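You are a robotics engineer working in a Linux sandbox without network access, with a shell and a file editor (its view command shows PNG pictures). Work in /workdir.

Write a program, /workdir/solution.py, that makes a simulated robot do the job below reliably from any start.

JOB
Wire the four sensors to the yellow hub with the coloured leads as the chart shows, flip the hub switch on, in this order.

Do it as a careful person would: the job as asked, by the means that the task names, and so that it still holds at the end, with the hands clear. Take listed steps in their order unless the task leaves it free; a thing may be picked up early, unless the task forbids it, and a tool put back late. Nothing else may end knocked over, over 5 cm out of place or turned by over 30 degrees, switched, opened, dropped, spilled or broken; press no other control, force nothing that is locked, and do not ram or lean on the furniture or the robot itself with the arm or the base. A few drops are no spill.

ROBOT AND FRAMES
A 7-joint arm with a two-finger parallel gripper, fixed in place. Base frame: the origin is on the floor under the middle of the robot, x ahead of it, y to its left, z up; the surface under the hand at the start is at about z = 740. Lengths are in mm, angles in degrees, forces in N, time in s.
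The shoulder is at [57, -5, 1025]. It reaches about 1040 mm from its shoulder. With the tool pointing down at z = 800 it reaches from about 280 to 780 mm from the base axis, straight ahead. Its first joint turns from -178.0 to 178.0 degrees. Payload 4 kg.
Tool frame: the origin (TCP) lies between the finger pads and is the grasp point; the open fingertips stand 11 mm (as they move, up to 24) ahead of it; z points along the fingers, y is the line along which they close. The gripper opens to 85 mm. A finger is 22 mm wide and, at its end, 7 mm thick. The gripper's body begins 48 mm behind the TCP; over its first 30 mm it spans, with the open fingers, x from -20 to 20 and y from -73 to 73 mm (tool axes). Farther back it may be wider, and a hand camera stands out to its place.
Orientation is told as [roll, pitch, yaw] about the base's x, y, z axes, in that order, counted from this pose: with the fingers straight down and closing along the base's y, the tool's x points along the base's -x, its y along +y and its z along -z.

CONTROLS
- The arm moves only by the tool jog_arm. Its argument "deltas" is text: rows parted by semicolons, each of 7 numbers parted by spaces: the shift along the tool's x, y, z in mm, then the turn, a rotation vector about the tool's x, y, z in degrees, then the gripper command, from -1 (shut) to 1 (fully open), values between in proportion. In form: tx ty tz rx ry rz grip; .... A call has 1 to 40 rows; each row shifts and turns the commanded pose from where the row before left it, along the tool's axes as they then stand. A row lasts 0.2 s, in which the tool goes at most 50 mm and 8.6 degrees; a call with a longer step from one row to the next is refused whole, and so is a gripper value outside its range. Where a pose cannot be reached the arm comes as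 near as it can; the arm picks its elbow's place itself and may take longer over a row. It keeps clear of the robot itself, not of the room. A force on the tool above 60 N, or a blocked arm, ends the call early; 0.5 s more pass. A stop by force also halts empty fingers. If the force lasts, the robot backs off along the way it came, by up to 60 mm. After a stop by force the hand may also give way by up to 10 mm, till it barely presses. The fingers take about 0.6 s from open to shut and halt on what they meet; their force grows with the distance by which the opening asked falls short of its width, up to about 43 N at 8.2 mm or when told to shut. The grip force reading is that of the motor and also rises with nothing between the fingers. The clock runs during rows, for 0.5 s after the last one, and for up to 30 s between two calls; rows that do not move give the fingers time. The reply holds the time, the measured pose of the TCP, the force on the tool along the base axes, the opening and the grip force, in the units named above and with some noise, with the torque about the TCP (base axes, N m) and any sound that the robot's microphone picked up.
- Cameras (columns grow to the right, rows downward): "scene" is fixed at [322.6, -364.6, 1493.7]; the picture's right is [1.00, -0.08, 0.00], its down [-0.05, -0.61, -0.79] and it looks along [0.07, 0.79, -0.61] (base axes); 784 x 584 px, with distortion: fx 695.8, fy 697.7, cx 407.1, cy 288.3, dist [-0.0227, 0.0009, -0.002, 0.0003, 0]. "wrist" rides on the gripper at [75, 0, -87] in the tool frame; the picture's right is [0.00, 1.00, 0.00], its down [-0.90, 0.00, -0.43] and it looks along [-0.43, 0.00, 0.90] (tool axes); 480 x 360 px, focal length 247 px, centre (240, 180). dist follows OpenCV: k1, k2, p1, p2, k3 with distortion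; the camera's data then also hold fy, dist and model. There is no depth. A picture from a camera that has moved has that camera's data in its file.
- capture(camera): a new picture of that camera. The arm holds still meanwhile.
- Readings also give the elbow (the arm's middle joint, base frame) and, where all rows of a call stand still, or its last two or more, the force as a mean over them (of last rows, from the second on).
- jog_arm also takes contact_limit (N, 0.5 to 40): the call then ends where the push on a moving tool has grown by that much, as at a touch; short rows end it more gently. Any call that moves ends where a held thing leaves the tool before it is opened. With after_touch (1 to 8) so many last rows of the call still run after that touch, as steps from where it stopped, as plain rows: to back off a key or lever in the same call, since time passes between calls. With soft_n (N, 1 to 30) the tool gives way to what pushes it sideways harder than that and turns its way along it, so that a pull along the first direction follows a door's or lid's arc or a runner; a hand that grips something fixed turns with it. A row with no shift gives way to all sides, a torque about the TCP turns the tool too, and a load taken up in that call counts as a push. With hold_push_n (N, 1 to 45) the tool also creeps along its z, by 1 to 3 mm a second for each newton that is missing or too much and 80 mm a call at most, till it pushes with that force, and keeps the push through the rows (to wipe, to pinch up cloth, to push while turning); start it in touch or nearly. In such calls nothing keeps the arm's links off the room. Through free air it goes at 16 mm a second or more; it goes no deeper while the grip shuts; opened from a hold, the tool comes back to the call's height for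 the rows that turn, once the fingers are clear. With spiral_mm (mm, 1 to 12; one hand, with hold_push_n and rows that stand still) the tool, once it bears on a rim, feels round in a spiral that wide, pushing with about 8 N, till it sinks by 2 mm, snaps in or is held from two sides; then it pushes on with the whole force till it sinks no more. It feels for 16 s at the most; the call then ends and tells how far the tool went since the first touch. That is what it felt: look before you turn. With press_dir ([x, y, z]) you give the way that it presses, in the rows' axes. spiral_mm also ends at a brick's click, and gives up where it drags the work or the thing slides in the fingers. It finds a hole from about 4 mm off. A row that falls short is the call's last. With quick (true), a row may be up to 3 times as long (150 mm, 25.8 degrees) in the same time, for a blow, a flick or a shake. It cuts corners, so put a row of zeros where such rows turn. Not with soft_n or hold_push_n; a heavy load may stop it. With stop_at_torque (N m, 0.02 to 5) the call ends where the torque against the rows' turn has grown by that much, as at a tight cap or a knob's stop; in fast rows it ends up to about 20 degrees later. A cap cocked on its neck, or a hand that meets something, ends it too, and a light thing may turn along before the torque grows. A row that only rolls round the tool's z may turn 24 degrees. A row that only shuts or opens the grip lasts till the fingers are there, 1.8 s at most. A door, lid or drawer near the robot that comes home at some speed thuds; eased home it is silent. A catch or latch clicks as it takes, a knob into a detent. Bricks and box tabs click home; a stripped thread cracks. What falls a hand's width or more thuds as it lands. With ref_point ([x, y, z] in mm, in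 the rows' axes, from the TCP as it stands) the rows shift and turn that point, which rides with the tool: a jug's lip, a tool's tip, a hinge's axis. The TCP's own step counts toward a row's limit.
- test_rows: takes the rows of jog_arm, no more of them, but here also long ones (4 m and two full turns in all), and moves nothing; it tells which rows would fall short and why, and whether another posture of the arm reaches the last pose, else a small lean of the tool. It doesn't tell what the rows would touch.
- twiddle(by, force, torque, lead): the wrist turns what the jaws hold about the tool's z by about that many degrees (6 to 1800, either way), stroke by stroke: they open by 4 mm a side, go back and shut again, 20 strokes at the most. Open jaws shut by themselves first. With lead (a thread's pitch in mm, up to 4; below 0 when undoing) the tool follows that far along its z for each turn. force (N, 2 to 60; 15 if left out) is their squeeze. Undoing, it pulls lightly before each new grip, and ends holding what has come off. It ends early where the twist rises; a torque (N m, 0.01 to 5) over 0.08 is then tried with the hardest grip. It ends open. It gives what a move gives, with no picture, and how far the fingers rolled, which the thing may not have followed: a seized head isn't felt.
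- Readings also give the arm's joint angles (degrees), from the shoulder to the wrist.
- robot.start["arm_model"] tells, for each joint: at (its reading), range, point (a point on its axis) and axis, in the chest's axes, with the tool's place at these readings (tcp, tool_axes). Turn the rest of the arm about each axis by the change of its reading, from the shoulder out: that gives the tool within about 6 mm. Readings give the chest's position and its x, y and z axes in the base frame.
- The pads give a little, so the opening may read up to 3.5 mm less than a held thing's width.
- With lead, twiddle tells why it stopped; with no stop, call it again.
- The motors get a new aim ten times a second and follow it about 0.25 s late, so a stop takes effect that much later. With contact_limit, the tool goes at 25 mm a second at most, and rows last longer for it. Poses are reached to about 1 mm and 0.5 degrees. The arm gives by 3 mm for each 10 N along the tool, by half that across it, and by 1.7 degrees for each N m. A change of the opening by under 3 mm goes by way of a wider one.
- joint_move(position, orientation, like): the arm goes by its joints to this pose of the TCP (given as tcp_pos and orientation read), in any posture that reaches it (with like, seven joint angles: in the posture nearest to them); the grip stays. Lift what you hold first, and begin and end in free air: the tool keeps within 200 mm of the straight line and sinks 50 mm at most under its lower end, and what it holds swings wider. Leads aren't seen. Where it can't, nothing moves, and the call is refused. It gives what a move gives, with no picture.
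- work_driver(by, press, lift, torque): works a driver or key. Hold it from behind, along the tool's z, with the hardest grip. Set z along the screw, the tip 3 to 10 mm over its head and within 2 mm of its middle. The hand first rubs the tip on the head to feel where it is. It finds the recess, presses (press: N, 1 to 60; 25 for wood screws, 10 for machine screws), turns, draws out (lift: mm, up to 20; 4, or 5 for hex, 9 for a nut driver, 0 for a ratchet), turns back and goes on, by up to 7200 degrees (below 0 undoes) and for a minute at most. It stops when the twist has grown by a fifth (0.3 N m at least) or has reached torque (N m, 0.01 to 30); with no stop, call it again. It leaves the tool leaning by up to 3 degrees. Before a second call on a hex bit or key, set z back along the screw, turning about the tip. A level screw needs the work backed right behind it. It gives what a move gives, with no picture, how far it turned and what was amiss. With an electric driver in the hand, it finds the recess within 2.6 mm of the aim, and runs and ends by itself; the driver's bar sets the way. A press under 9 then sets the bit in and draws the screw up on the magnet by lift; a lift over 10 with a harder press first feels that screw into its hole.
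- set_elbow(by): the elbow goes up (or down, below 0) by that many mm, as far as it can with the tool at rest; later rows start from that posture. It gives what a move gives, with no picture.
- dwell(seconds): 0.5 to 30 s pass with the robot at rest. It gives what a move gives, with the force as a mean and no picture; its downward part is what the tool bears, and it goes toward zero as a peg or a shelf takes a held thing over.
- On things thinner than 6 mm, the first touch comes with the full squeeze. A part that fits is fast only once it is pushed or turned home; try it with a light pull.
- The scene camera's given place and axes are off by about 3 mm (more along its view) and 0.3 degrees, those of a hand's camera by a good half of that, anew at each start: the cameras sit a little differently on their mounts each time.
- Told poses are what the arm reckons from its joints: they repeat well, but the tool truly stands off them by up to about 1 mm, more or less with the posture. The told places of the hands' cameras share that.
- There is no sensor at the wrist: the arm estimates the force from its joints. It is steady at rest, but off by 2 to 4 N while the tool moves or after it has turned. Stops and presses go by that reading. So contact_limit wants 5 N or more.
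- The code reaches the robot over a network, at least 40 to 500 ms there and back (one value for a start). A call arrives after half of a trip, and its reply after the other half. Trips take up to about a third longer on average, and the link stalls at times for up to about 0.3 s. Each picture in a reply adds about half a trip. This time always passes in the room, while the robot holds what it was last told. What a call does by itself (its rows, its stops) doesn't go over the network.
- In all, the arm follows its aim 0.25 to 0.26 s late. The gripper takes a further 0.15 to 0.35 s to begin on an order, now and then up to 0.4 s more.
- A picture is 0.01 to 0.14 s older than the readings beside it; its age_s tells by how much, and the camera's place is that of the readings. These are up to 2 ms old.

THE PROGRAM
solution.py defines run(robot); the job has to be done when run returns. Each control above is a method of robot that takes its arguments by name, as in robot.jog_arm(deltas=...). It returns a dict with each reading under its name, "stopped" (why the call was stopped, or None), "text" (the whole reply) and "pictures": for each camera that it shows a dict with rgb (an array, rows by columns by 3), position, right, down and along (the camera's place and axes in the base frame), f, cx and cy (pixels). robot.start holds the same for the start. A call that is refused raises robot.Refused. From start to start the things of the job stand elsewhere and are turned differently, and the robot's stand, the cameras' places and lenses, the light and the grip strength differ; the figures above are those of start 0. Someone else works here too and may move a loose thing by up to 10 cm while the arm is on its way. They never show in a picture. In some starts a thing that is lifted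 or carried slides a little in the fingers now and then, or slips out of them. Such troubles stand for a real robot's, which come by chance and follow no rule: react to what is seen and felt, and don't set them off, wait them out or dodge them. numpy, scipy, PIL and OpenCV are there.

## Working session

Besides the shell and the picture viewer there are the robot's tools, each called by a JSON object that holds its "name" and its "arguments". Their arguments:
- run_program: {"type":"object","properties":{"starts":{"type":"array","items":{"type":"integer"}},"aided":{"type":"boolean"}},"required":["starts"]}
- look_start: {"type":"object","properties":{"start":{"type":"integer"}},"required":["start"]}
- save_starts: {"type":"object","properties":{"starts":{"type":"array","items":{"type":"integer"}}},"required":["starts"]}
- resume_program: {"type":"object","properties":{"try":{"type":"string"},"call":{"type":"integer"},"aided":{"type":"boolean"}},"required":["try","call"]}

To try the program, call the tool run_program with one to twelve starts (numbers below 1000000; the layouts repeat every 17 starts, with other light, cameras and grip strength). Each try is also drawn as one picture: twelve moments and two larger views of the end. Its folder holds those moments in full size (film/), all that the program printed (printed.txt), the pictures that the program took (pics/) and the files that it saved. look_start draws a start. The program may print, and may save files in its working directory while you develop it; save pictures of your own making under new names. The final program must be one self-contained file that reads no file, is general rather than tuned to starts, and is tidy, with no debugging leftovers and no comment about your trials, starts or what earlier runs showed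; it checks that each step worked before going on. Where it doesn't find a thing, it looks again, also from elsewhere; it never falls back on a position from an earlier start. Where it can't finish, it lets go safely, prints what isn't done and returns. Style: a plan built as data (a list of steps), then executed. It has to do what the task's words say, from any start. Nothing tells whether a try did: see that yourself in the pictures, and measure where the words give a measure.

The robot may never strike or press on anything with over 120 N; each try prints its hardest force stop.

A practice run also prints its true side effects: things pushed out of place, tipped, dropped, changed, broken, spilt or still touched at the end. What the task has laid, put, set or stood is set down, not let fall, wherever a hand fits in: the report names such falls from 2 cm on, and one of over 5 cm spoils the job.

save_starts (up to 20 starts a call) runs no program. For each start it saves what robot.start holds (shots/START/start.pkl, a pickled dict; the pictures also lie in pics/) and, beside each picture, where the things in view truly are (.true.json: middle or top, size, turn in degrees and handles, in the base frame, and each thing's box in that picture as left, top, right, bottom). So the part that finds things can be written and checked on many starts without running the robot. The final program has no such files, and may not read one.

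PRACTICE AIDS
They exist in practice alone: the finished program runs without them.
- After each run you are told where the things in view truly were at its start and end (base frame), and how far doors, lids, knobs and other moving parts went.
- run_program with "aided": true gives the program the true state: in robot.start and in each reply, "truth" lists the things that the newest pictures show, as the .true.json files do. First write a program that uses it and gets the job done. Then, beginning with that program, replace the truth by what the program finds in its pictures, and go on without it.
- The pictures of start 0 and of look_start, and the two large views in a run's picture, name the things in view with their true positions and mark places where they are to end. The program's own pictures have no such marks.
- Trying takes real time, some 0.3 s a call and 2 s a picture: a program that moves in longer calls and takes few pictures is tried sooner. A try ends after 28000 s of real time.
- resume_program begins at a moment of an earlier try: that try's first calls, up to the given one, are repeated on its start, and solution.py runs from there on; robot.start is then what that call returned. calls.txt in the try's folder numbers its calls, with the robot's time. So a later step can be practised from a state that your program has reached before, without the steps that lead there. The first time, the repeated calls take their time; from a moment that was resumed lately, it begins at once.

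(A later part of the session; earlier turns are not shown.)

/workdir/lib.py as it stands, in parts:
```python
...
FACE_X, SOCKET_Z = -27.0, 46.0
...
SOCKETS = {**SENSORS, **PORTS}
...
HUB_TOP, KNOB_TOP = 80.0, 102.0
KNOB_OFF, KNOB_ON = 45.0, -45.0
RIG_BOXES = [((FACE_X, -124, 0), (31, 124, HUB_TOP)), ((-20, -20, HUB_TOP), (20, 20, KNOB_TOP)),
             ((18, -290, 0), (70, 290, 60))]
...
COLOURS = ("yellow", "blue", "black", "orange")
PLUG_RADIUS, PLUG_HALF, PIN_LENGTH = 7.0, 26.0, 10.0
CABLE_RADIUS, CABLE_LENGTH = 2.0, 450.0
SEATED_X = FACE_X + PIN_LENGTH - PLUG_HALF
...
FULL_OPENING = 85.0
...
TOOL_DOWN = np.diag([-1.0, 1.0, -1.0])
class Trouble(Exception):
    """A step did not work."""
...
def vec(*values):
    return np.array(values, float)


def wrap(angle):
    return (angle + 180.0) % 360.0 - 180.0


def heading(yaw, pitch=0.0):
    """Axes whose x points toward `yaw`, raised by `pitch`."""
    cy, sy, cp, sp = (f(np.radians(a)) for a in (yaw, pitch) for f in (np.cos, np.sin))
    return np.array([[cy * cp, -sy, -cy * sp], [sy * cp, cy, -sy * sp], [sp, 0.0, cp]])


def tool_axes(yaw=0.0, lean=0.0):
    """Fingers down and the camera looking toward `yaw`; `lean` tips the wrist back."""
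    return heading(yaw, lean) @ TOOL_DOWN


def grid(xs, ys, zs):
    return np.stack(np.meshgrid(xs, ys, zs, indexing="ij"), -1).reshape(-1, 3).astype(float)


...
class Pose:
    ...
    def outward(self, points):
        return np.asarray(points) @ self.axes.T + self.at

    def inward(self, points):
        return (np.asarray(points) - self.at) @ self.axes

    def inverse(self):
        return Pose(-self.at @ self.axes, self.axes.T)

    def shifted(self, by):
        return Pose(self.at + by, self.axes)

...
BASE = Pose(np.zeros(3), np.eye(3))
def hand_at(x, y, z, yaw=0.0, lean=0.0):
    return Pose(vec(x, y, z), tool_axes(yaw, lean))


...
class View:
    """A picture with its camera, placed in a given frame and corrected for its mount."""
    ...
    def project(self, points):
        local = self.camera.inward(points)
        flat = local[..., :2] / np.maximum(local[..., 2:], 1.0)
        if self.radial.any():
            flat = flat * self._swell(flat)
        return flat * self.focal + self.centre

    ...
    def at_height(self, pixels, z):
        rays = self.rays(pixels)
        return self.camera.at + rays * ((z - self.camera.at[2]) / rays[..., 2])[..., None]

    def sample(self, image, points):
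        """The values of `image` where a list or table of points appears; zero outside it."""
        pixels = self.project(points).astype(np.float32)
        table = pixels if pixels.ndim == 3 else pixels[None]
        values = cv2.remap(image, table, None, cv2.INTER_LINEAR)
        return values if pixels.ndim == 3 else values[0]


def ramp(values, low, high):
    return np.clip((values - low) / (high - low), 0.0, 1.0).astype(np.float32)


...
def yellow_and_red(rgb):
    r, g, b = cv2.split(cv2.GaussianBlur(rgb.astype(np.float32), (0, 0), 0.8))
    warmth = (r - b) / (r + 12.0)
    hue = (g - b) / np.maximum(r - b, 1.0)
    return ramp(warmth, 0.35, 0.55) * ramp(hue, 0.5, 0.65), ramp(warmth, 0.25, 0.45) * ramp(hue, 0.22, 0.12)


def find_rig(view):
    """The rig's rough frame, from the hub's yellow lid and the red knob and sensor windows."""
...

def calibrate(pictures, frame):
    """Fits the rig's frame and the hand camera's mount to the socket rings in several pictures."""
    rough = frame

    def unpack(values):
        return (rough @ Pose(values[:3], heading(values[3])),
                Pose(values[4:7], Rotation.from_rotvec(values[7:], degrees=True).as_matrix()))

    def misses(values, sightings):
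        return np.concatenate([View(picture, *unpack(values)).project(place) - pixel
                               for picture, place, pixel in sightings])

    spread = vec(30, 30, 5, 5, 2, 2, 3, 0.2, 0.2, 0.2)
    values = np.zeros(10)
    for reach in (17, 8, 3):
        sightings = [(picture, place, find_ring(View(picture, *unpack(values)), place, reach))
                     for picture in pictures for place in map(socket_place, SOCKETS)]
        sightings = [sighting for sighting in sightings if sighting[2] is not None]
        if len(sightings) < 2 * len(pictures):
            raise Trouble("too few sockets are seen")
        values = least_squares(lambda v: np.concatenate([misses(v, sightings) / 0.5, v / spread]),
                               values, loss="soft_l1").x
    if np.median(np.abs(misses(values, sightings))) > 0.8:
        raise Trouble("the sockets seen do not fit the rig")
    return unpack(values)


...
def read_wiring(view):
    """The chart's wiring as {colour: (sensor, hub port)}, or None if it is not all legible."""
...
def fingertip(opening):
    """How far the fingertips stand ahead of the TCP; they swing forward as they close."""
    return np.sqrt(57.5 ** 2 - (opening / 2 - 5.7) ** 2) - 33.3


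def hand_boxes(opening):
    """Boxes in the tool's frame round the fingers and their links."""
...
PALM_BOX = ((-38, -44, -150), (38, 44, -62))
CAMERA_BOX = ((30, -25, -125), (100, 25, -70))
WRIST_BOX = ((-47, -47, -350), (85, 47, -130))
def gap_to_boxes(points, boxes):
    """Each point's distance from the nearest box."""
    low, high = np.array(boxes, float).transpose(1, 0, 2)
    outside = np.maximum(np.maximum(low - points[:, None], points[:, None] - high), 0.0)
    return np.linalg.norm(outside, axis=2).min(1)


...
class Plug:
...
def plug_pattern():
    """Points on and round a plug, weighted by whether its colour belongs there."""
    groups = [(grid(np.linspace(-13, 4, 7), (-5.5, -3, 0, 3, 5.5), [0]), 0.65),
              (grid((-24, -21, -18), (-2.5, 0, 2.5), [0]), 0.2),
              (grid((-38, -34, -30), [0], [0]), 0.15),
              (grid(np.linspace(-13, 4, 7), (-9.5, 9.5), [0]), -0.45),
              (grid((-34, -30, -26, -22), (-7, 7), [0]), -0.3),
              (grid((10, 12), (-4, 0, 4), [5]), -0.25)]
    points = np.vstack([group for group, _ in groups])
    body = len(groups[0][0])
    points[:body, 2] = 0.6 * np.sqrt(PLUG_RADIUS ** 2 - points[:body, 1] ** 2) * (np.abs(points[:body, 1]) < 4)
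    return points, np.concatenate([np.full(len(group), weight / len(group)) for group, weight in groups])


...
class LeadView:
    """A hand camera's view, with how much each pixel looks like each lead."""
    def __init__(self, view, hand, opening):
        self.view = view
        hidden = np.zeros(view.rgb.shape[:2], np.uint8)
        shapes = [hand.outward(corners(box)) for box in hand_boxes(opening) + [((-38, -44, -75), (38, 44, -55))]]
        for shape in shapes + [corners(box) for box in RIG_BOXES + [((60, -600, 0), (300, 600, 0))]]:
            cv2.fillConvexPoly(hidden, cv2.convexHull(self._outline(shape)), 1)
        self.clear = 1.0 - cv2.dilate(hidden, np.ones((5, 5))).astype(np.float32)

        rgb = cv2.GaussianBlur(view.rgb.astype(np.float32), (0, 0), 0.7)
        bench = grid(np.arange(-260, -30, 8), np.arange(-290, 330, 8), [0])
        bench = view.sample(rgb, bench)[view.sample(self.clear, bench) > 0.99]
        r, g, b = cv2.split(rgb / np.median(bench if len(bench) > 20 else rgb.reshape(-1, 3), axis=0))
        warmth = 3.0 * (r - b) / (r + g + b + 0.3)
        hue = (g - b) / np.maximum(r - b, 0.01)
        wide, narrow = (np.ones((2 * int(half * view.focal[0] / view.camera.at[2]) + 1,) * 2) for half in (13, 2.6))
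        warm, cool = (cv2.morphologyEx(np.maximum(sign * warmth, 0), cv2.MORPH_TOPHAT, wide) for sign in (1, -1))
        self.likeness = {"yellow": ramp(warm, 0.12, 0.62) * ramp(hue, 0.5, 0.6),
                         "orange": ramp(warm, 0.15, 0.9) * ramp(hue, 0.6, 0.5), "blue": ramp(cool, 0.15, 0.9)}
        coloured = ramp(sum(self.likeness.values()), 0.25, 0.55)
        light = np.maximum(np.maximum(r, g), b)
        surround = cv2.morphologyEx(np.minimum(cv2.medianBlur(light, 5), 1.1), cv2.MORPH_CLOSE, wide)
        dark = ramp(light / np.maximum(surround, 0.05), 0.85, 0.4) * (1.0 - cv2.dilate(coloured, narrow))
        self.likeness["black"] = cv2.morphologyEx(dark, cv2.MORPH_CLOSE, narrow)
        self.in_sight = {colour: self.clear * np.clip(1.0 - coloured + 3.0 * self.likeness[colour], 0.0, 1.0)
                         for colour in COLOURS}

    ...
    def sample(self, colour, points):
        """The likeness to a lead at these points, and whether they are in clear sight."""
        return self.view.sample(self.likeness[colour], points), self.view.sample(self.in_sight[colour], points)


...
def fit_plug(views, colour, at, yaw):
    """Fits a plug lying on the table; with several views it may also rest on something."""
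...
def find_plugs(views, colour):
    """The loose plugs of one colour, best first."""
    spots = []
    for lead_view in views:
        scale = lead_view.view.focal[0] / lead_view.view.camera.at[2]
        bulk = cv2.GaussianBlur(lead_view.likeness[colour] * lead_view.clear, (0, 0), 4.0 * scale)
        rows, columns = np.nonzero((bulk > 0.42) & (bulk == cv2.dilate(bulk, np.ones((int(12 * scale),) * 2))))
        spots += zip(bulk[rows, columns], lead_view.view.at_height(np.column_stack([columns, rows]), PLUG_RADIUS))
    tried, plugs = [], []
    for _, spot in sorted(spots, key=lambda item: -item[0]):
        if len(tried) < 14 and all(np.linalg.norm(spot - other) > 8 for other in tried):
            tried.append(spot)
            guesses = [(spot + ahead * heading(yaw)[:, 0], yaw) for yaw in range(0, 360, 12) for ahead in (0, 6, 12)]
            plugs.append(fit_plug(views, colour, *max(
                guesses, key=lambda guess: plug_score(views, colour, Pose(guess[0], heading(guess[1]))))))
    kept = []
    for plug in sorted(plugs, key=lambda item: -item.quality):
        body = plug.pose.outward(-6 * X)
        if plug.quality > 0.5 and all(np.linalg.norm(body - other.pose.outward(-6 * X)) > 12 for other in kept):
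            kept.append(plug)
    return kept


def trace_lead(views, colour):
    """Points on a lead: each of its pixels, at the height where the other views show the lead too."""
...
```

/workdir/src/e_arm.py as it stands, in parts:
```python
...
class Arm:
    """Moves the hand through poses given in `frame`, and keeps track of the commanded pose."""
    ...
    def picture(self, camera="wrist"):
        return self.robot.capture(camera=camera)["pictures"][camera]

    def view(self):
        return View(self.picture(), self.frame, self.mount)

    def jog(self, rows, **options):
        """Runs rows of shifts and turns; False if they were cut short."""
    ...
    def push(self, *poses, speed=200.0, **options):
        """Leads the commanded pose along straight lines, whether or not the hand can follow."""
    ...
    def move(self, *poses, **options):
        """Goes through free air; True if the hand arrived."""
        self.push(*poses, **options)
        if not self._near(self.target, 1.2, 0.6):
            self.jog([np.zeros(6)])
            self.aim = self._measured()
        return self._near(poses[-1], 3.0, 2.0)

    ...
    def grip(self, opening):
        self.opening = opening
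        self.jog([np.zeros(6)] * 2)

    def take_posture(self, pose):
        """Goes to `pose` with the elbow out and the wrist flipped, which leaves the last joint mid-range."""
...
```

View /workdir/v/a.png

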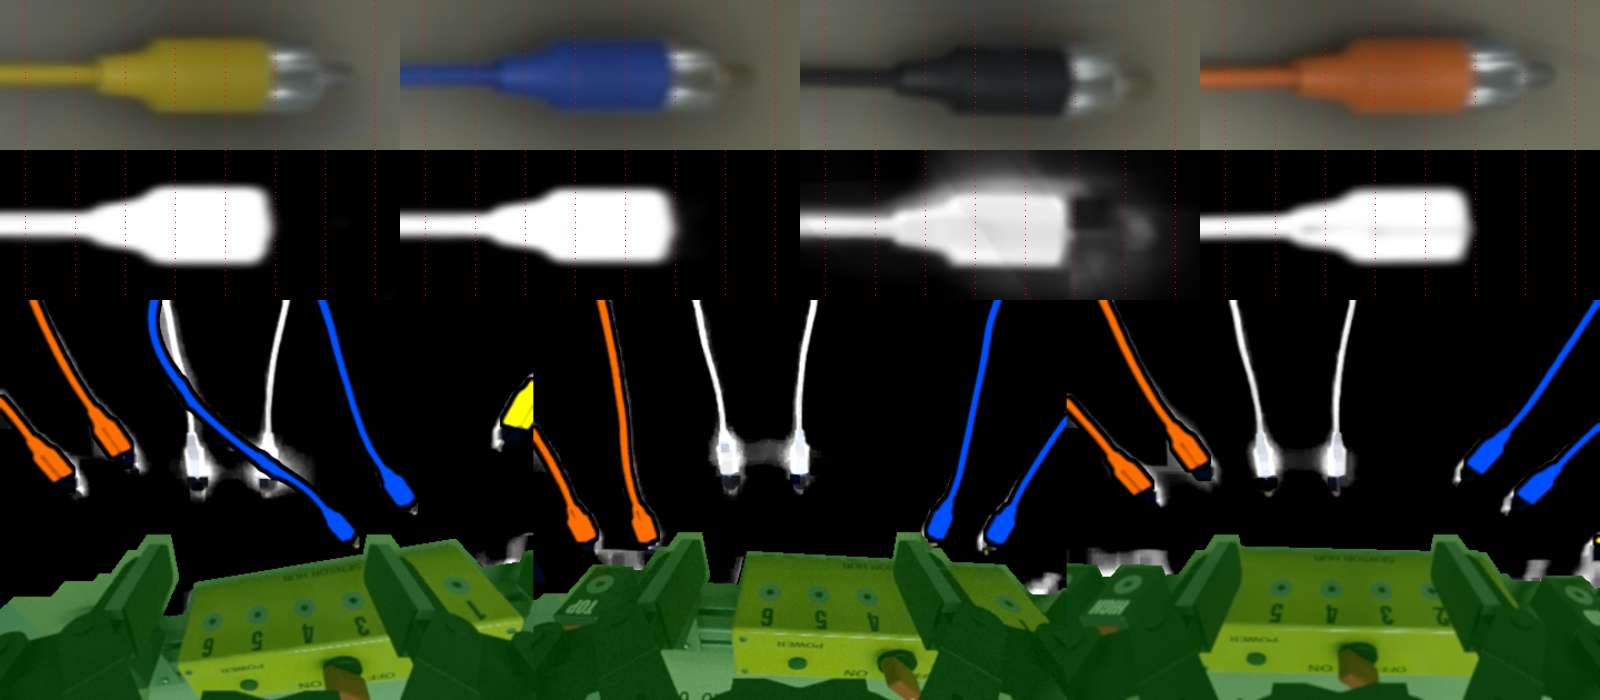

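```bash
cd /workdir; python3 - <<'E'
s=open('src/d_leads.py').read()
a=s.index("        wide, narrow =");b=s.index("        self.in_sight")
s=s[:a]+'''        wide, middling, narrow = (np.ones((2 * int(half * view.focal[0] / view.camera.at[2] + spare) + 1,) * 2)
                                  for half, spare in ((13, 0), (3.5, 2), (2.0, 0.5)))
        warm, cool = (cv2.morphologyEx(np.maximum(sign * warmth, 0), cv2.MORPH_TOPHAT, wide) for sign in (1, -1))
        self.likeness = {"yellow": ramp(warm, 0.12, 0.7) * ramp(hue, 0.5, 0.6),
                         "orange": ramp(warm, 0.15, 1.0) * ramp(hue, 0.6, 0.5), "blue": ramp(cool, 0.2, 1.0)}

        # Unlike a shadow, a black cable is narrow, and a black plug is cooler in tint than the table.
        coloured = ramp(sum(self.likeness.values()), 0.25, 0.55)
        light = np.maximum(np.maximum(r, g), b)
        thin, thick = (1.0 - light / np.maximum(cv2.morphologyEx(np.minimum(cv2.medianBlur(light, 3), 1.1),
                                                                 cv2.MORPH_CLOSE, kernel), 0.05)
                       for kernel in (middling, wide))
        tint = ramp(-cv2.GaussianBlur(warmth, (0, 0), 1.0), 0.0, 0.12)
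        dark = np.maximum(ramp(thin, 0.15, 0.5) * ramp(light, 0.8, 0.6), ramp(thick + 0.25 * tint, 0.45, 0.75))
        self.likeness["black"] = cv2.morphologyEx(dark * (1.0 - cv2.dilate(coloured, narrow)), cv2.MORPH_CLOSE, narrow)
'''+s[b:]
a=s.index("    groups = [");b=s.index("    return points, np.concatenate")
s=s[:a]+'''    def over_top(places):
        return np.array([(x, PLUG_RADIUS * np.sin(a), PLUG_RADIUS * np.cos(a)) for x in places for a in (-0.6, 0, 0.6)])

    body = np.linspace(-12, 4, 7)
    groups = [(grid(body, (-6.2, -5, 5, 6.2), [0]), 0.35), (over_top((-12, -8, -4, 0)), 0.1), (over_top((4, 6)), 0.2),
              (grid((-24, -21, -18), (-2.8, 0, 2.8), [0]), 0.2), (grid((-38, -34, -30), [0], [0]), 0.15),
              (grid(body, (-10.5, -8.5, 8.5, 10.5), [0]), -0.45), (over_top((8.5, 11)), -0.25),
              (grid((-34, -30, -26, -22), (-6.5, 6.5), [0]), -0.3)]
    points = np.vstack([group for group, _ in groups])
'''+s[b:]
s=s.replace("plug.quality > 0.5","plug.quality > 0.42")
open('src/d_leads.py','w').write(s)
E
cat src/a_head.py src/b_rig.py src/c_chart.py src/d_leads.py > lib.py; python3 t4.py | grep -v -e blue -e orange;  python3 t5.py
```

```text
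008_start0/ [True, True, True]
    yellow 0.72[-2.9  0.4 -2.1] -0 0 | 0.71[-2.   0.3 -2.1] 1 0 3457 [ 3.5  6.5 12.5 18.5]
    black 0.85[-2.8  0.7 -2.1] 0 0 | 0.79[-2.7  0.7 -2.1] -1 0 3358 [ 3.5  6.5 11.  12.5]
008_start10 [True, True, True]
    yellow 0.74[-2.  -0.5 -1.2] -0 0 | 0.73[-1.8 -0.3 -1.2] 1 0 4001 [ 6.5  8.  12.5 18.5]
    black 0.78[-3.5  0.1 -1.2] 0 0 | 0.75[-2.7  0.1 -1.2] -1 0 3485 [ 2.   5.   9.5 12.5]
008_start11 [True, True, True]
    yellow 0.73[-2.2  0.6 -0.6] 0 0 | 0.69[-2.6  0.8 -0.6] 1 0 3622 [ 2.  5. 11. 17.]
    black 0.87[-1.6  0.8 -0.6] 1 0 | 0.85[-1.3  0.8 -0.6] 0 0 3961 [ 2.   5.   9.5 12.5]
008_start12 [True, True, True]
    yellow 0.78[-0.8 -0.7 -1. ] -1 0 | 0.72[-0.4 -1.6 -1. ] -1 0 3010 [ 3.5  8.  14.  18.5]
    black 0.81[-2.3 -1.9 -1. ] 1 0 | 0.79[-1.9 -1.3 -1. ] -0 0 3578 [ 2.   6.5  8.2 11. ]
008_start22 [True, True, True]
    yellow 0.81[-0.7  1.  -1.1] 1 0 | 0.80[-1.3  0.5 -1.1] 1 0 3749 [ 6.5  8.  12.5 18.5]
    black 0.80[-1.4  0.1 -1.1] 1 0 | 0.77[-1.2  0.4 -1.1] -0 0 3637 [ 3.5  6.5 11.  12.5]
008_start31 [True, True, True]
    yellow 0.68[-3.3  0.5 -1.5] -1 0 | 0.64[-3.1 -0.4 -1.5] -1 0 3179 [ 5.   9.5 15.5 20. ]
    black 0.75[-3.7  0.3 -1.5] -2 0 | 0.49[-2.7 -1.2 -1.5] -2 0 2450 [ 5.   6.5 11.  14. ]
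1.2127127647399902
start9 ora2 0.87 -1.2,-0.7,-1 | ora2 0.86 -1.1,-1.2,1 | bla3 0.89 -0.8,-1.3,0 | bla3 0.92 -1.3,-0.5,-1 | blu3 0.94 -0.3,-0.1,1 | blu2 0.94 -0.1,-0.7,0 | yel4 0.94 -1.3,-0.7,-1 | yel2 0.93 -1.1,-0.6,-0
start1 ora2 0.88 -1.7,-1.1,1 | ora2 0.88 -1.2,-0.9,2 | bla3 0.91 -0.9,-0.6,-0 | bla3 0.91 -0.5,-1.3,-1 | blu3 0.94 -1.2,-0.8,-1 | blu3 0.93 -0.4,-1.0,-0 | yel3 0.96 -0.9,-0.6,0 | yel4 0.97 -1.2,-1.0,-1
start13 ora2 0.88 -3.1,1.2,0 | ora2 0.89 -2.0,1.3,1 | bla3 0.96 -2.6,0.6,-0 | bla2 0.94 -2.3,0.8,1 | blu2 0.90 -2.2,0.9,1 | blu4 0.92 -2.5,1.2,-0 | yel3 0.96 -2.4,1.0,-0 | yel2 0.96 -2.5,0.8,1
start14 ora2 0.86 -1.2,-0.9,-1 | ora2 0.86 -1.3,-1.0,1 | bla3 0.95 -0.4,-0.5,-0 | bla2 0.50 -0.4,-3.4,-6 | blu3 0.93 -1.0,-1.0,0 | blu4 0.92 -0.5,-0.6,-1 | yel3 0.94 -0.2,-0.4,-0 | yel5 0.93 0.1,-1.2,-1
start15 ora2 0.86 -0.8,1.0,1 | ora2 0.88 -2.1,0.7,1 | bla2 0.89 -1.4,0.6,-2 | bla2 0.93 -1.2,-0.1,-1 | blu2 0.93 -1.0,1.0,-0 | blu3 0.93 -0.4,0.4,1 | yel3 0.91 -1.3,0.5,1 | yel3 0.88 -2.1,0.1,1
start2 ora2 0.88 -2.4,-1.3,-0 | ora2 0.87 -1.4,-1.2,-0 | bla3 0.94 -2.0,-1.3,-0 | bla2 0.86 -1.7,-2.2,-1 | blu2 0.93 -1.6,-0.6,-0 | blu3 0.94 -1.6,-0.4,-0 | yel3 0.96 -1.8,-1.1,-0 | yel4 0.96 -1.5,-1.1,-0
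start3 ora2 0.87 -1.6,-1.3,-0 | ora2 0.86 -1.6,-0.9,0 | bla3 0.95 -0.7,-0.4,-1 | bla3 0.95 -0.5,-1.1,-2 | blu3 0.92 -0.7,-0.6,-1 | yel3 0.95 -1.0,-0.4,-0 | blu2 0.94 -0.6,-0.9,-0 | yel3 0.95 -0.8,-0.8,0
start5 ora2 0.84 -3.1,-0.6,-1 | ora2 0.87 -2.4,-0.3,1 | bla3 0.93 -1.5,-0.6,-0 | bla3 0.94 -2.1,-1.0,1 | blu2 0.91 -2.0,-0.7,-1 | blu2 0.92 -2.1,-0.8,-1 | yel4 0.95 -2.4,-0.0,-1 | yel4 0.96 -2.9,-0.5,0
start8 ora2 0.84 -2.0,0.2,0 | ora2 0.85 -1.1,0.1,1 | bla2 0.90 -1.6,-0.9,-0 | bla2 0.90 -1.7,0.1,-0 | blu2 0.92 -1.2,0.1,-1 | blu3 0.92 -1.6,0.7,-0 | yel3 0.94 -2.1,0.7,0 | yel4 0.94 -2.2,-0.2,-0
```

View /workdir/v/a.png

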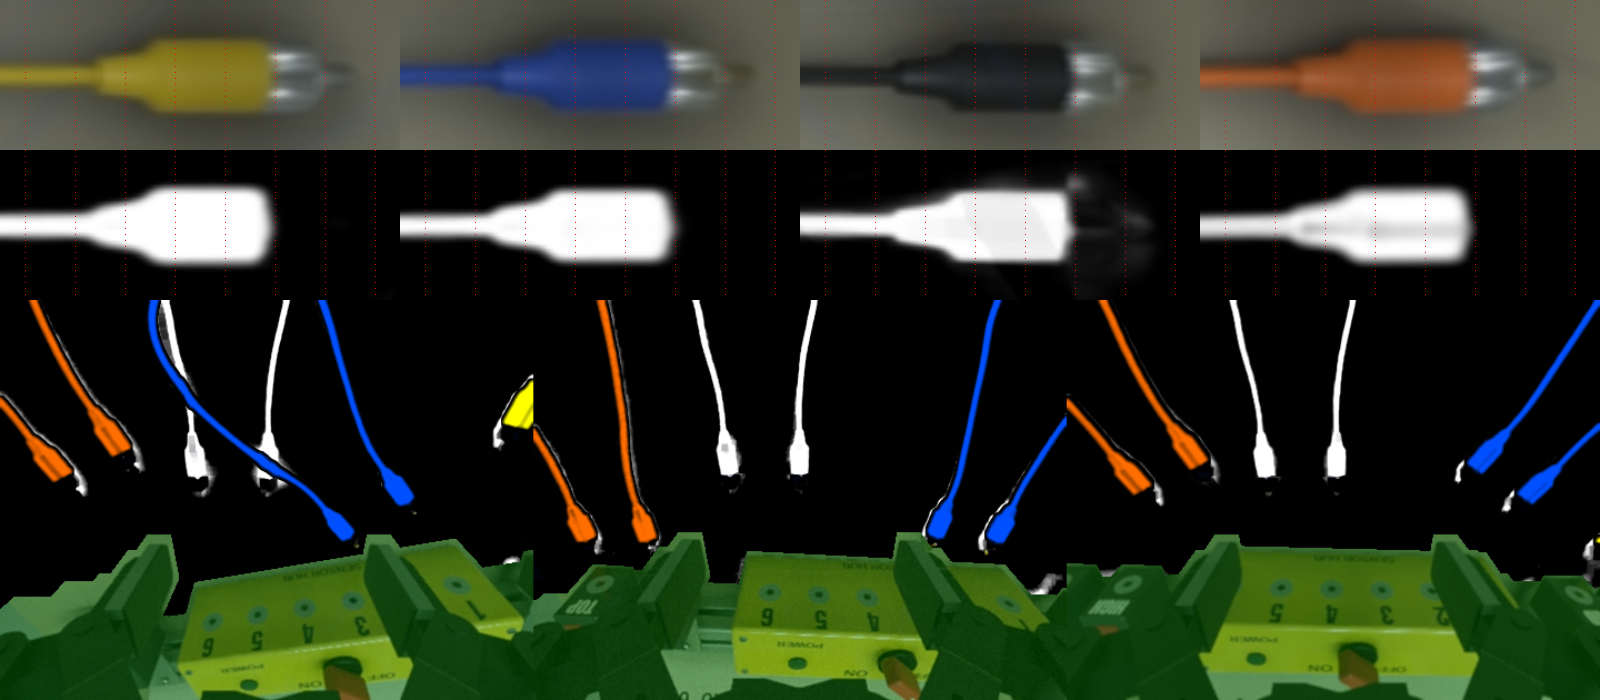

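```bash
cd /workdir; python3 - <<'E'
s=open('src/d_leads.py').read()
s=s.replace("(over_top((4, 6)), 0.2)","(over_top((2.5, 4.8)), 0.2)").replace("over_top((8.5, 11))","over_top((7.2, 10))")
s+='''class Bench:
    """What a few views show of the loose plugs and of the leads."""

    def __init__(self, views, seated):
        self.views = views
        self.seated = [seated_plug(socket, colour) for socket, colour in seated.items()]
        self.leads = {colour: trace_lead(views, colour) for colour in COLOURS}
        self.plugs = []
        for colour in COLOURS:
            loose = 2 - list(seated.values()).count(colour)
            if loose:
                self.plugs += [plug for plug in find_plugs(views, colour) if not self._is_seated(plug)][:loose]

    def _is_seated(self, plug):
        """Whether a seated plug of its colour stands before this one in all views that show it."""
        body = plug.pose.outward(-6 * X)
        views = [each.view for each in self.views if each.sample(plug.colour, body[None])[1][0] > 0.5]
        return any(all(np.linalg.norm(view.at_height(view.project(body), SOCKET_Z) - other.at + 8 * X) < 16
                       for view in views) for other in self.seated if other.colour == plug.colour)

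    def cables_near(self, plug):
        """Per colour, the points of leads round a plug, other than the plug itself and its own cable's start."""
        near = {}
        for colour, points in self.leads.items():
            ahead, aside, _ = plug.pose.inward(points).T
            itself = (np.abs(aside) < 10.5) & (np.abs(ahead) < PLUG_HALF + 6) & (points[:, 2] < plug.at[2] + 11)
            if colour == plug.colour:
                itself |= (ahead < 0) & (np.abs(aside) < 10.5 + 0.3 * np.maximum(-ahead - PLUG_HALF, 0))
            elif colour != "black":
                itself &= ahead > 5
            near[colour] = points[~itself & (np.hypot(ahead, aside) < 60)]
        return near

    def solids(self, plug):
        """Points on the rig and on all plugs but this one."""
        others = [other for other in self.plugs + self.seated if np.linalg.norm(other.at - plug.at) > 5]
        return np.vstack([RIG_SKIN] + [other.pose.outward(PLUG_SKIN) for other in others])


def seated_plug(socket, colour):
    return Plug(colour, vec(SEATED_X, SOCKETS[socket], SOCKET_Z), 0.0)


def shows_seated(views, socket, colour):
    """Whether the views show the tail of a plug of this colour standing out of the socket."""
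    tail = seated_plug(socket, colour).pose.outward(grid(np.arange(-34, -17, 2), [0], [0]))
    return np.median([view.sample(colour, tail)[0].mean() for view in views]) > 0.45


RIG_SKIN = np.vstack([grid(*(np.linspace(a, b, int((b - a) / 6) + 2) for a, b in zip(*box))) for box in RIG_BOXES])
RIG_SKIN = RIG_SKIN[(RIG_SKIN[:, 0] < FACE_X + 1) | (RIG_SKIN[:, 2] > 75) | (np.abs(RIG_SKIN[:, 0] - 18) < 0.5)]
PLUG_SKIN = np.array([(x, radius * np.sin(a), radius * np.cos(a)) for a in np.arange(8) * np.pi / 4 for x, radius in
                      ((-26, 3.5), (-20, 4.5), (-14, 7), (-8, 7), (-2, 7), (4, 7), (10, 7), (16, 7), (21, 2), (26, 2))])


'''
open('src/d_leads.py','w').write(s)
s=open('src/b_rig.py').read()
s=s.replace("def calibrate(pictures, frame):","def calibrate(pictures, rough, height_doubt):").replace("    rough = frame\n\n","").replace("vec(30, 30, 5, 5,","vec(30, 30, height_doubt, 5,")
open('src/b_rig.py','w').write(s)
E
cat > src/d_plan.py <<'E'
# ---------------------------------------------------------------- choosing what to do

@dataclass
class Grasp:
    hand: Pose
    opening: float
    cost: float


def grasp_pose(plug, lean, back, aside, floor):
    """The hand round a plug, with the closed fingertips `floor` above the table."""
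    backward = abs(plug.yaw) > 100
    axes = tool_axes(plug.yaw + 180 * backward, lean)
    point = plug.pose.outward(vec(back, aside, 0))
    sink = (point[2] - floor - 11 * abs(axes[2, 0])) / -axes[2, 2]
    return Pose(point - (fingertip(2 * PLUG_RADIUS) - sink) * axes[:, 2], axes)


def room_for_hand(hand, opening, solids):
    boxes = hand_boxes(opening) + [PALM_BOX, CAMERA_BOX, WRIST_BOX]
    return gap_to_boxes(hand.inward(solids), boxes).min(initial=50.0)


def cable_in_jaws(hand, opening, cables, floor, views):
    """Roughly how many mm of cable the fingers would land on or take between them."""
    caught = 0.0
    for points in cables.values():
        x, y, z = hand.inward(points).T
        outer = opening / 2 + 8 + 0.25 * np.clip(fingertip(opening) - z - 6, 0, 32)
        weight = ramp(np.minimum(11 - np.abs(x), outer - np.abs(y)), -2.0, 1.0)
        if weight.any():
            lies_under = floor > 2 * CABLE_RADIUS and np.median(points[weight > 0, 2]) < 7.0
            caught += weight.sum() * (0.01 if lies_under else 1.0)
    pixel = np.mean([each.view.camera.at[2] / each.view.focal[0] for each in views])
    return caught * pixel ** 2 / (len(views) * 2 * CABLE_RADIUS)


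def plan_grasp(plug, bench):
    """The best way to take a plug, or None if the rig or other plugs leave the hand no room."""
    solids = bench.solids(plug)
    solids = solids[np.linalg.norm((solids - plug.at)[:, :2], axis=1) < 130]
    cables = bench.cables_near(plug)
    ahead, aside, up = plug.pose.inward(np.vstack(list(cables.values()))).T
    covered = min(np.count_nonzero((np.abs(aside) < 16) & (np.abs(ahead) < 30) & (up > 3)) / 40.0, 2.0)
    rest = plug.at[2] - PLUG_RADIUS
    grasps = []
    for lean, back, floor, price in ((0, -4, 1.3, 0.0), (0, -8, 1.3, 0.3), (0, 1, 1.3, 0.5), (12, -5, 1.1, 0.6),
                                     (0, -4, 4.6, 1.2), (24, -3, 0.8, 1.5)):
        for opening, shift, extra in ((28, 0, 0.0), (21, 0, 0.3), (21, -2, 0.6), (21, 2, 0.6)):
            hand = grasp_pose(plug, lean, back, shift, max(floor, rest + 1.0))
            room = room_for_hand(hand, opening, solids)
            if room > 1.5:
                caught = cable_in_jaws(hand, opening, cables, max(floor, rest + 1.0), bench.views)
                grasps.append(Grasp(hand, opening, price + extra + covered + 0.6 * caught + 0.3 * max(5 - room, 0)))
    return min(grasps, key=lambda grasp: grasp.cost, default=None)


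def in_lane(place, socket):
    """How badly (0 to 1) a lead hanging out of `socket` would hinder taking a plug that lies at `place`."""
    reach = np.interp(place[0], (-110, -80), (45, 60))
    return float(ramp(np.abs(place[1] - SOCKETS[socket]), reach, reach - 22) * ramp(place[0], -260, -190))


def rank_moves(bench, open_sockets):
    """(cost, plug, socket, plugs that it would bury) for every plug that can be taken, cheapest first."""
    moves = []
    for plug in bench.plugs:
        grasp = plan_grasp(plug, bench)
        if grasp is None:
            continue
        others = [other for other in bench.plugs if other is not plug]
        sockets = [socket for socket, colour in open_sockets.items() if colour == plug.colour]
        for socket in sockets:
            harm = [in_lane(other.at, socket) for other in others]
            twist = any((plug.at[1] - mate.at[1]) * (SOCKETS[socket] - SOCKETS[second]) < 0
                        for mate in others if mate.colour == plug.colour for second in sockets)
            cost = (grasp.cost + 5.0 * sum(harm) + 4.0 * twist + abs(plug.at[1] - SOCKETS[socket]) / 300
                    - float(ramp(plug.at[0], -110, -60)) - 0.5 * (len(sockets) == 1))
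            moves.append((cost, plug, socket, [other for other, each in zip(others, harm) if each > 0.5]))
    return sorted(moves, key=lambda move: move[0])


def parking_place(plug, bench):
    """A free place near `plug` to lay it, out of the way of the leads that hang or will hang from the rig."""
    others = [points for colour, points in bench.leads.items() if colour != plug.colour]
    clutter = cKDTree(np.vstack(others + [bench.solids(plug)])[:, :2])

    def cost(place):
        room = clutter.query(place[:2] + grid((-30, -15, 0, 15), [0], [0])[:, :2], 4)[0][:, -1].min()
        return (0.3 * max(30 - room, 0) + 4.0 * sum(in_lane(place, socket) for socket in bench.lanes)
                + np.linalg.norm(place - plug.at) / 100)

    return min(grid((-95, -115, -135, -160), np.arange(-280, 301, 10), [PLUG_RADIUS]), key=cost)


def knob_angle(view):
    red = cv2.GaussianBlur(yellow_and_red(view.rgb)[1], (0, 0), 1.5)
    bar = grid((-15, -12, -9, 9, 12, 15), (-4, 4), [KNOB_TOP - 1])
    beside = grid((-4, 0, 4), (-15, -12, 12, 15), [KNOB_TOP - 1])
    return max(np.arange(-60.0, 61.0, 3.0), key=lambda yaw: view.sample(red, bar @ heading(yaw).T).mean()
               - 0.5 * view.sample(red, beside @ heading(yaw).T).mean())


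E
cat > src/f_job.py <<'E'
# ---------------------------------------------------------------- the job

REST = hand_at(-180, 0, 300)
SURVEY = [hand_at(*pose) for pose in ((-130, 0, 200, 0, 25), (-90, -150, 110, 0, 25), (-80, -207, 80),
                                      (-90, -60, 110, -35, 10), (-80, 0, 80), (-90, 60, 110, 35, 10),
                                      (-80, 207, 80), (-90, 150, 110, 0, 25))]
CHART_VIEWS = [hand_at(x, y, z, 0, 28) for x, z in ((0, 360), (20, 320)) for y in (-20, -100, 60)]
OVERVIEW = [hand_at(-190, 120, 270), hand_at(-130, 0, 280), hand_at(-190, -120, 270)]
CLEAR_Z = 125.0


@dataclass
class Job:
    arm: Arm
    wiring: dict = field(default_factory=dict)
    seated: dict = field(default_factory=dict)
    parkings: int = 0

    @property
    def open_sockets(self):
        return {socket: colour for socket, colour in self.wiring.items() if socket not in self.seated}

    # -- looking

    def lead_view(self):
        return LeadView(self.arm.view(), self.arm.pose, self.arm.width)

    def scan(self, poses):
        """Looks at the bench from each pose, the nearest end first."""
        arm = self.arm
        if np.linalg.norm(poses[-1].at - arm.pose.at) < np.linalg.norm(poses[0].at - arm.pose.at):
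            poses = poses[::-1]
        arm.opening = FULL_OPENING
        views = []
        for pose in poses:
            arm.move(pose)
            views.append(self.lead_view())
        bench = Bench(views, self.seated)
        bench.lanes = list(self.wiring)
        return bench

    def scan_closely(self, place):
        x = min(place[0], -50)
        return self.scan([hand_at(x + dx, place[1] + dy, CLEAR_Z) for dx, dy in ((-20, 55), (20, 0), (-20, -55))])

    def locate_rig(self):
        arm = self.arm
        arm.frame = BASE
        frame = find_rig(View(arm.picture("scene"))) or find_rig(arm.view())
        start = np.degrees(np.arctan2(arm.pose.at[1], arm.pose.at[0]))
        for bearing in start + vec(0, 30, 60, -30, -60):
            if frame is None and arm.take_posture(Pose(np.zeros(3), heading(bearing)) @ hand_at(470, 0, 1120)):
                frame = find_rig(arm.view()) or find_rig(View(arm.picture("scene")))
        if frame is None:
            raise Trouble("the hub is not in sight")
        arm.frame = frame
        if not any(arm.take_posture(REST.shifted(by)) for by in (0 * Z, 80 * Z, 80 * Z - 80 * Y, 80 * Z + 80 * Y)):
            raise Trouble("the arm cannot take its working posture")
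        arm.reach(REST)
        closer = find_rig(View(arm.picture()))
        if closer is None:
            raise Trouble("the hub is not where it seemed to be")
        arm.frame = closer

    def feel_table(self, place):
        """The table's height under `place`, from a light touch of the fingertips."""
        arm = self.arm
        arm.opening = 2 * PLUG_RADIUS
        level = hand_at(place[0], place[1], fingertip(arm.opening))
        arm.reach(level.shifted(100 * Z), level.shifted(22 * Z))
        arm.push(level.shifted(5 * Z), contact_limit=10)
        touched = not arm.push(level.shifted(-10 * Z), speed=4, contact_limit=7)
        height = arm.pose.at[2] - level.at[2]
        arm.reach(level.shifted(100 * Z))
        return height if touched else np.inf

    def measure_rig(self):
        arm = self.arm
        pictures = []
        for pose in SURVEY:
            arm.reach(pose)
            pictures.append(arm.picture())
        arm.frame, arm.mount = calibrate(pictures, arm.frame, 5.0)
        clutter = cKDTree(np.vstack(list(self.scan(OVERVIEW).leads.values()))[:, :2])
        heights = []
        for middle in (-90, 90, 0, 180):
            places = grid(np.arange(-170, -85, 10), middle + np.arange(-60, 61, 10), [0])
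            heights.append(self.feel_table(places[clutter.query(places[:, :2], 4)[0][:, -1].argmax()]))
            low = sorted(heights)[:2]
            if len(low) == 2 and low[1] < low[0] + 1.2:
                arm.frame, arm.mount = calibrate(pictures, arm.frame.shifted(np.mean(low) * Z), 0.02)
                return
        raise Trouble("the table's height could not be felt")

    def read_chart(self):
        readings = []
        self.arm.reach(REST)
        for pose in CHART_VIEWS:
            self.arm.move(pose)
            wiring = read_wiring(self.arm.view())
            if wiring and wiring in readings:
                self.wiring = {socket: colour for colour, ends in wiring.items() for socket in ends}
                print("The chart shows", ", ".join(f"{c}: {a} to {b}" for c, (a, b) in wiring.items()))
                return
            readings.append(wiring)
        raise Trouble("the chart could not be read")

    # -- handling a plug

    def take(self, plug, grasp):
        """Closes the fingers on a plug; gives the plug's pose in the hand."""
        arm = self.arm
        back = -grasp.hand.axes[:, 2]
        arm.opening = grasp.opening
        arm.reach(grasp.hand.shifted(100 * back), grasp.hand.shifted(55 * back))
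        now = fit_plug([self.lead_view()], plug.colour, plug.at, plug.yaw)
        if now.quality < 0.4 or abs(plug.pose.inward(now.at)[1]) > 2.5:
            raise Trouble(f"the {plug.colour} plug has moved")
        if not arm.move(grasp.hand, contact_limit=12):
            raise Trouble(f"the fingers met something beside the {plug.colour} plug")
        arm.grip(0.0)
        if not self.holds_plug():
            raise Trouble(f"the fingers closed to {arm.width} mm, not on the {plug.colour} plug alone")
        held = arm.pose.inverse() @ plug.pose
        along = held.axes[:, 0] * (1, 0, 1) / np.linalg.norm(held.axes[::2, 0])
        across = -np.sign(along[0]) * Y
        return Pose(held.at * (1, 0, 1), np.column_stack([along, across, np.cross(along, across)]))

    def holds_plug(self):
        return abs(self.arm.width - 2 * PLUG_RADIUS + 0.7) < 1.8

    def carry(self, held, place):
        """Lifts the held plug no higher than the sockets and brings it, pin forward, to or over `place`."""
        arm = self.arm
        now = arm.pose @ held
        height = SOCKET_Z + 2
        way = [now.shifted(4 * Z)]
        pin_x = now.outward(PLUG_HALF * X)[0]
        if pin_x > FACE_X - 12:
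            way.append(way[-1].shifted((FACE_X - 12 - pin_x) * X))
        low, high = sorted((now.at[1], place[1]))
        crosses = any(low - 30 < SOCKETS[socket] < high + 30 for socket in self.seated)
        lane_x = -150.0 if crosses else -85.0
        way.append(Pose(vec(*way[-1].at[:2], height), now.axes))
        way.append(Pose(vec(min(way[-1].at[0], lane_x), now.at[1], height), now.axes))
        way.append(Pose(vec(min(place[0], lane_x), place[1], height), np.eye(3)))
        way.append(Pose(vec(place[0], place[1], SOCKET_Z), np.eye(3)))
        arrived = arm.move(*(pose @ held.inverse() for pose in way), speed=70)
        if not self.holds_plug():
            raise Trouble("the plug slipped out of the fingers")
        if not arrived:
            raise Trouble("the plug could not be carried to its place")

    def lay_down(self, held, place):
        self.carry(held, place)
        self.arm.move(Pose(place + 0.5 * Z, np.eye(3)) @ held.inverse(), contact_limit=8)
        self.let_go()

    def let_go(self):
        arm = self.arm
        if arm.opening < 21:
            arm.grip(max(25.0, arm.width + 8))
        here = arm.pose
        if here.at[2] < CLEAR_Z - 5:
            arm.move(here.shifted(here.axes[:, 2] * (CLEAR_Z - here.at[2]) / here.axes[2, 2]), speed=100)

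    def insert(self, held, socket):
        """Pushes the held plug home; True once it is fast there."""
        arm = self.arm
        home = Pose(vec(SEATED_X, SOCKETS[socket], SOCKET_Z), np.eye(3)) @ held.inverse()
        before = home.shifted(-(PIN_LENGTH + 4) * X)
        arm.reach(before, speed=30)
        arm.sounds = ""
        arm.push(home.shifted(10 * X), speed=5, contact_limit=18)
        if "snap" not in arm.sounds:
            arm.move(before, speed=15)
            arm.jog([np.zeros(6)] * 5, hold_push_n=20, spiral_mm=6, press_dir=(X @ home.axes).tolist())
        arm.push(arm.pose)
        if "snap" in arm.sounds:
            return True
        arm.move(before.shifted(-10 * X), speed=15)
        return False

    def handle_plug(self, bench, plug, socket):
        """Takes a plug and seats it in `socket`, or parks it if there is none."""
        close = self.scan_closely(plug.at)
        found = [each for each in close.plugs if each.colour == plug.colour and each.quality > 0.55
                 and np.linalg.norm(each.at - plug.at) < 20]
        if not found:
            raise Trouble(f"the {plug.colour} plug is not where it was seen")
        grasp = plan_grasp(found[0], close)
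        if grasp is None or grasp.cost > 5:
            raise Trouble(f"the {plug.colour} plug is hemmed in")
        held = self.take(found[0], grasp)
        if socket:
            self.lead_view()
            self.carry(held, vec(SEATED_X - 25, SOCKETS[socket], SOCKET_Z))
            self.lead_view()
            if self.insert(held, socket):
                self.seated[socket] = plug.colour
                self.let_go()
                return
        self.lay_down(held, parking_place(plug, bench))

    def seat_plugs(self, count):
        """Works until `count` plugs are seated."""
        while len(self.seated) < count:
            bench = self.scan(OVERVIEW)
            moves = rank_moves(bench, self.open_sockets)
            if not moves:
                raise Trouble("no loose plug can be taken")
            _, plug, socket, buried = moves[0]
            if buried and self.parkings < 6:
                self.parkings += 1
                plug, socket = buried[0], None
            self.handle_plug(bench, plug, socket)

    # -- the switch

    def look_at_knob(self):
        self.arm.opening = FULL_OPENING
        self.arm.reach(hand_at(-15, 0, 160))
        return knob_angle(self.arm.view())

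    def switch_on(self):
        arm = self.arm
        angle = self.look_at_knob()
        height = KNOB_TOP - 13 + fingertip(12)
        arm.opening = 36.0
        arm.reach(hand_at(0, 0, height + 25, angle))
        arm.reach(hand_at(0, 0, height, angle), contact_limit=12)
        arm.grip(0.0)
        arm.push(hand_at(0, 0, height, angle - 45), hand_at(0, 0, height, KNOB_ON))
        arm.grip(36.0)
        arm.move(hand_at(0, 0, height + 25, KNOB_ON), speed=60)
        if abs(self.look_at_knob() - KNOB_ON) > 12:
            raise Trouble("the knob does not point at ON")

    def withdraw(self):
        self.let_go()
        self.arm.move(REST)


@dataclass
class Step:
    title: str
    action: callable
    arguments: tuple = ()
    tries: int = 3


PLAN = [Step("find the hub", Job.locate_rig),
        Step("measure the sockets and the table", Job.measure_rig),
        Step("read the chart", Job.read_chart),
        *(Step(f"seat plug {n} of 8", Job.seat_plugs, (n,), tries=3) for n in range(1, 9)),
        Step("switch the hub on", Job.switch_on),
        Step("take the hand away", Job.withdraw)]


def carry_out(job, step):
    for _ in range(step.tries):
        try:
            step.action(job, *step.arguments)
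            return True
        except (Trouble, job.arm.robot.Refused) as trouble:
            print(f"{step.title}: {trouble}")
            job.let_go()
    return False


def run(robot):
    job = Job(Arm(robot))
    for number, step in enumerate(PLAN):
        if not carry_out(job, step):
            print("Not done:", "; ".join(left.title for left in PLAN[number:]))
            return
    print("Done: the sensors are wired as the chart shows and the hub is switched on.")
E
cat > src/z_debug.py <<'E'


# ======== development wrapper
import pickle, time as _time, functools
_LOG=open('log.txt','w'); _REC=[]; _S={'n':0,'truth':None}
np.set_printoptions(suppress=True,precision=1,linewidth=220)
def _log(*a): print(*a,file=_LOG,flush=True)
def _yaw(R): return float(np.degrees(np.arctan2(R[1,0],R[0,0])))
def _pl(p): return f'{p.colour[:3]}{p.at} y{p.yaw:.0f} p{p.pitch:.0f} q{p.quality:.2f}'
class _Robot:
    def __init__(s,r): s.r=r; s.start=r.start; s.Refused=r.Refused
    def __getattr__(s,k):
        def call(**kw):
            r=getattr(s.r,k)(**kw); _S['n']+=1
            if 'truth' in r and k=='capture': _S['truth']=r['truth']
            if k=='capture': _S['pic']=r['pictures'][kw['camera']]
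            return r
        return call
def _truth(arm,colour):
    return ' '.join(f"T{arm.frame.inward(t['centre'])} y{wrap(t['yaw']+90-_yaw(arm.frame.axes)):.0f} t{t.get('tilt')}" for t in (_S['truth'] or []) if t['name']==colour+' plug')
def _wrap(owner,name,after):
    get=(lambda:globals()[name]) if owner is None else (lambda:getattr(owner,name))
    try: f=get()
    except (KeyError,AttributeError): return
    @functools.wraps(f)
    def g(*a,**k):
        r=f(*a,**k); after(r,*a,**k); return r
    if owner is None: globals()[name]=g
    else: setattr(owner,name,g)
def _before(owner,name,fn):
    f=getattr(owner,name,None)
    if f is None: return
    def g(*a,**k):
        fn(*a,**k)
        try: return f(*a,**k)
        except Trouble as e:
            _log('!! TROUBLE in',name,e); raise
    setattr(owner,name,g)
def _jog(r,arm,rows,**o):
    l=arm.reply
    if arm.pose.at[2]<120 or l['stopped'] or l.get('heard'):
        _log(f"    jog#{_S['n']} t{l['t']} {arm.pose.at} r{Rotation.from_matrix(arm.pose.axes@TOOL_DOWN).as_euler('xyz',degrees=True)} F{arm.force} Mz{l['moment'][2]} w{l['width']}",list(o),l.get('heard') or '',(l['stopped'] or '')[:150])
_wrap(Arm,'jog',_jog)
def _lv(r,job):
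    r.n=_S['n']; a=job.arm
    ok,png=cv2.imencode('.png',_S['pic']['rgb'])
    _REC.append(dict(kind='view',n=r.n,pic={**_S['pic'],'rgb':png},frame=(a.frame.at,a.frame.axes),mount=(a.mount.at,a.mount.axes),hand=(a.pose.at,a.pose.axes),width=a.width,truth=_S['truth']))
    if a.width<20: _log(f'  view#{r.n} in hand',_truth(a,_S.get('colour','')))
_wrap(Job,'lead_view',_lv)
def _scan(b,job,poses,*a,**k):
    _REC.append(dict(kind='scan',ns=[v.n for v in b.views],seated=dict(job.seated)))
    _log(f'scan#{b.views[0].n}',' | '.join(_pl(p) for p in b.plugs))
_wrap(Job,'scan',_scan)
_wrap(None,'rank_moves',lambda r,*a,**k:_log('  moves',[(round(float(m[0]),1),m[1].colour[:3],int(m[1].at[1]),m[2],len(m[3])) for m in r[:7]]))
_wrap(None,'calibrate',lambda r,*a:_log('calib',r[0].at,round(_yaw(r[0].axes),2),r[1].at))
_wrap(None,'parking_place',lambda r,*a,**k:_log('  park at',r))
_wrap(None,'knob_angle',lambda r,*a:_log('knob',r))
_wrap(Job,'feel_table',lambda r,*a:_log('table',round(r,2)))
def _tk(job,plug,g,*a):
    _S['colour']=plug.colour
    _log('  take',_pl(plug),'open',g.opening,'cost %.1f'%g.cost,g.hand.at,'lean %.0f'%np.degrees(np.arcsin(-g.hand.axes[2,0])),_truth(job.arm,plug.colour))
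_before(Job,'take',_tk)
_before(Job,'handle_plug',lambda job,b,p,s,*a:_log(f"HANDLE#{_S['n']}",_pl(p),'->',s))
_before(Job,'insert',lambda job,h,s,*a:_log('  insert',s,'held',h.at))
_wrap(Job,'insert',lambda r,job,h,s,*a:_log('  inserted',r,(job.arm.pose@h).at-vec(SEATED_X,SOCKETS[s],SOCKET_Z)))
_run=run
def run(robot):
    try: _run(_Robot(robot))
    finally:
        pickle.dump(_REC,open('rec.pkl','wb')); _LOG.close()
E
cat > build.sh <<'E'
#!/bin/bash
cd /workdir; cat src/a_head.py src/b_rig.py src/c_chart.py src/d_leads.py src/d_plan.py src/e_arm.py src/f_job.py > lib.py
if [ "$1" = clean ]; then cp lib.py solution.py; else cat lib.py src/z_debug.py > solution.py; fi
python3 -c "import lib"
E
chmod +x build.sh; ./build.sh; df -h /workdir | tail -1
```

```text
/dev/vda        252G  1.8G   80G   3% /
```

{"name": "run_program", "arguments": {"starts": [0], "aided": true}}

```text
start 0: the program ran to its end; ended at 400 s after 310 calls; force stops 0; side effects: none; picture: runs/009_start0/film.png
truly, at the start (base frame, mm): yellow lead middle [115.0, 454.0, 743.0]; yellow plug middle [204.0, 549.0, 747.0], turned -55.0 degrees; yellow plug middle [236.0, 505.0, 747.0], turned -55.0 degrees; black lead middle [332.0, 182.0, 743.0]; black plug middle [364.0, 308.0, 747.0], turned -25.0 degrees; black plug middle [413.0, 285.0, 747.0], turned -25.0 degrees; orange lead middle [436.0, 142.0, 743.0]; orange plug middle [494.0, 260.0, 747.0], turned -39.0 degrees; orange plug middle [536.0, 226.0, 747.0], turned -39.0 degrees; blue lead middle [287.0, 331.0, 743.0]; blue plug middle [344.0, 448.0, 747.0], turned -38.0 degrees; blue plug middle [386.0, 415.0, 747.0], turned -38.0 degrees; hub switch middle [454.0, 454.0, 831.0], turned to 0.0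 degrees (shut 0.0, open 90.0)
truly, at the end (base frame, mm): yellow lead middle [248.0, 431.0, 762.0]; yellow plug middle [257.0, 589.0, 785.0], turned -45.0 degrees; yellow plug middle [409.0, 438.0, 785.0], turned -45.0 degrees; black lead middle [361.0, 279.0, 755.0]; black plug middle [232.0, 441.0, 748.0], turned 20.0 degrees; black plug middle [550.0, 296.0, 785.0], turned -45.0 degrees; orange lead middle [456.0, 215.0, 761.0]; orange plug middle [494.0, 353.0, 785.0], turned -45.0 degrees; orange plug middle [589.0, 257.0, 785.0], turned -45.0 degrees; blue lead middle [307.0, 379.0, 760.0]; blue plug middle [296.0, 551.0, 785.0], turned -45.0 degrees; blue plug middle [466.0, 381.0, 785.0], turned -45.0 degrees; hub switch middle [454.0, 454.0, 831.0], turned to 0.0 degrees (shut 0.0, open 90.0)
truly, parts that move: hub switch turns from 0 (shut) to 90 (open) degrees: 0 at the start, 0 to 0 on the way, 0 at the end
The chart shows yellow: LOW to 3, blue: MID to 5, black: HIGH to 2, orange: TOP to 6
seat plug 8 of 8: the black plug is hemmed in
seat plug 8 of 8: the black plug is hemmed in
seat plug 8 of 8: the black plug is hemmed in
Not done: seat plug 8 of 8; switch the hub on; take the hand away
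```

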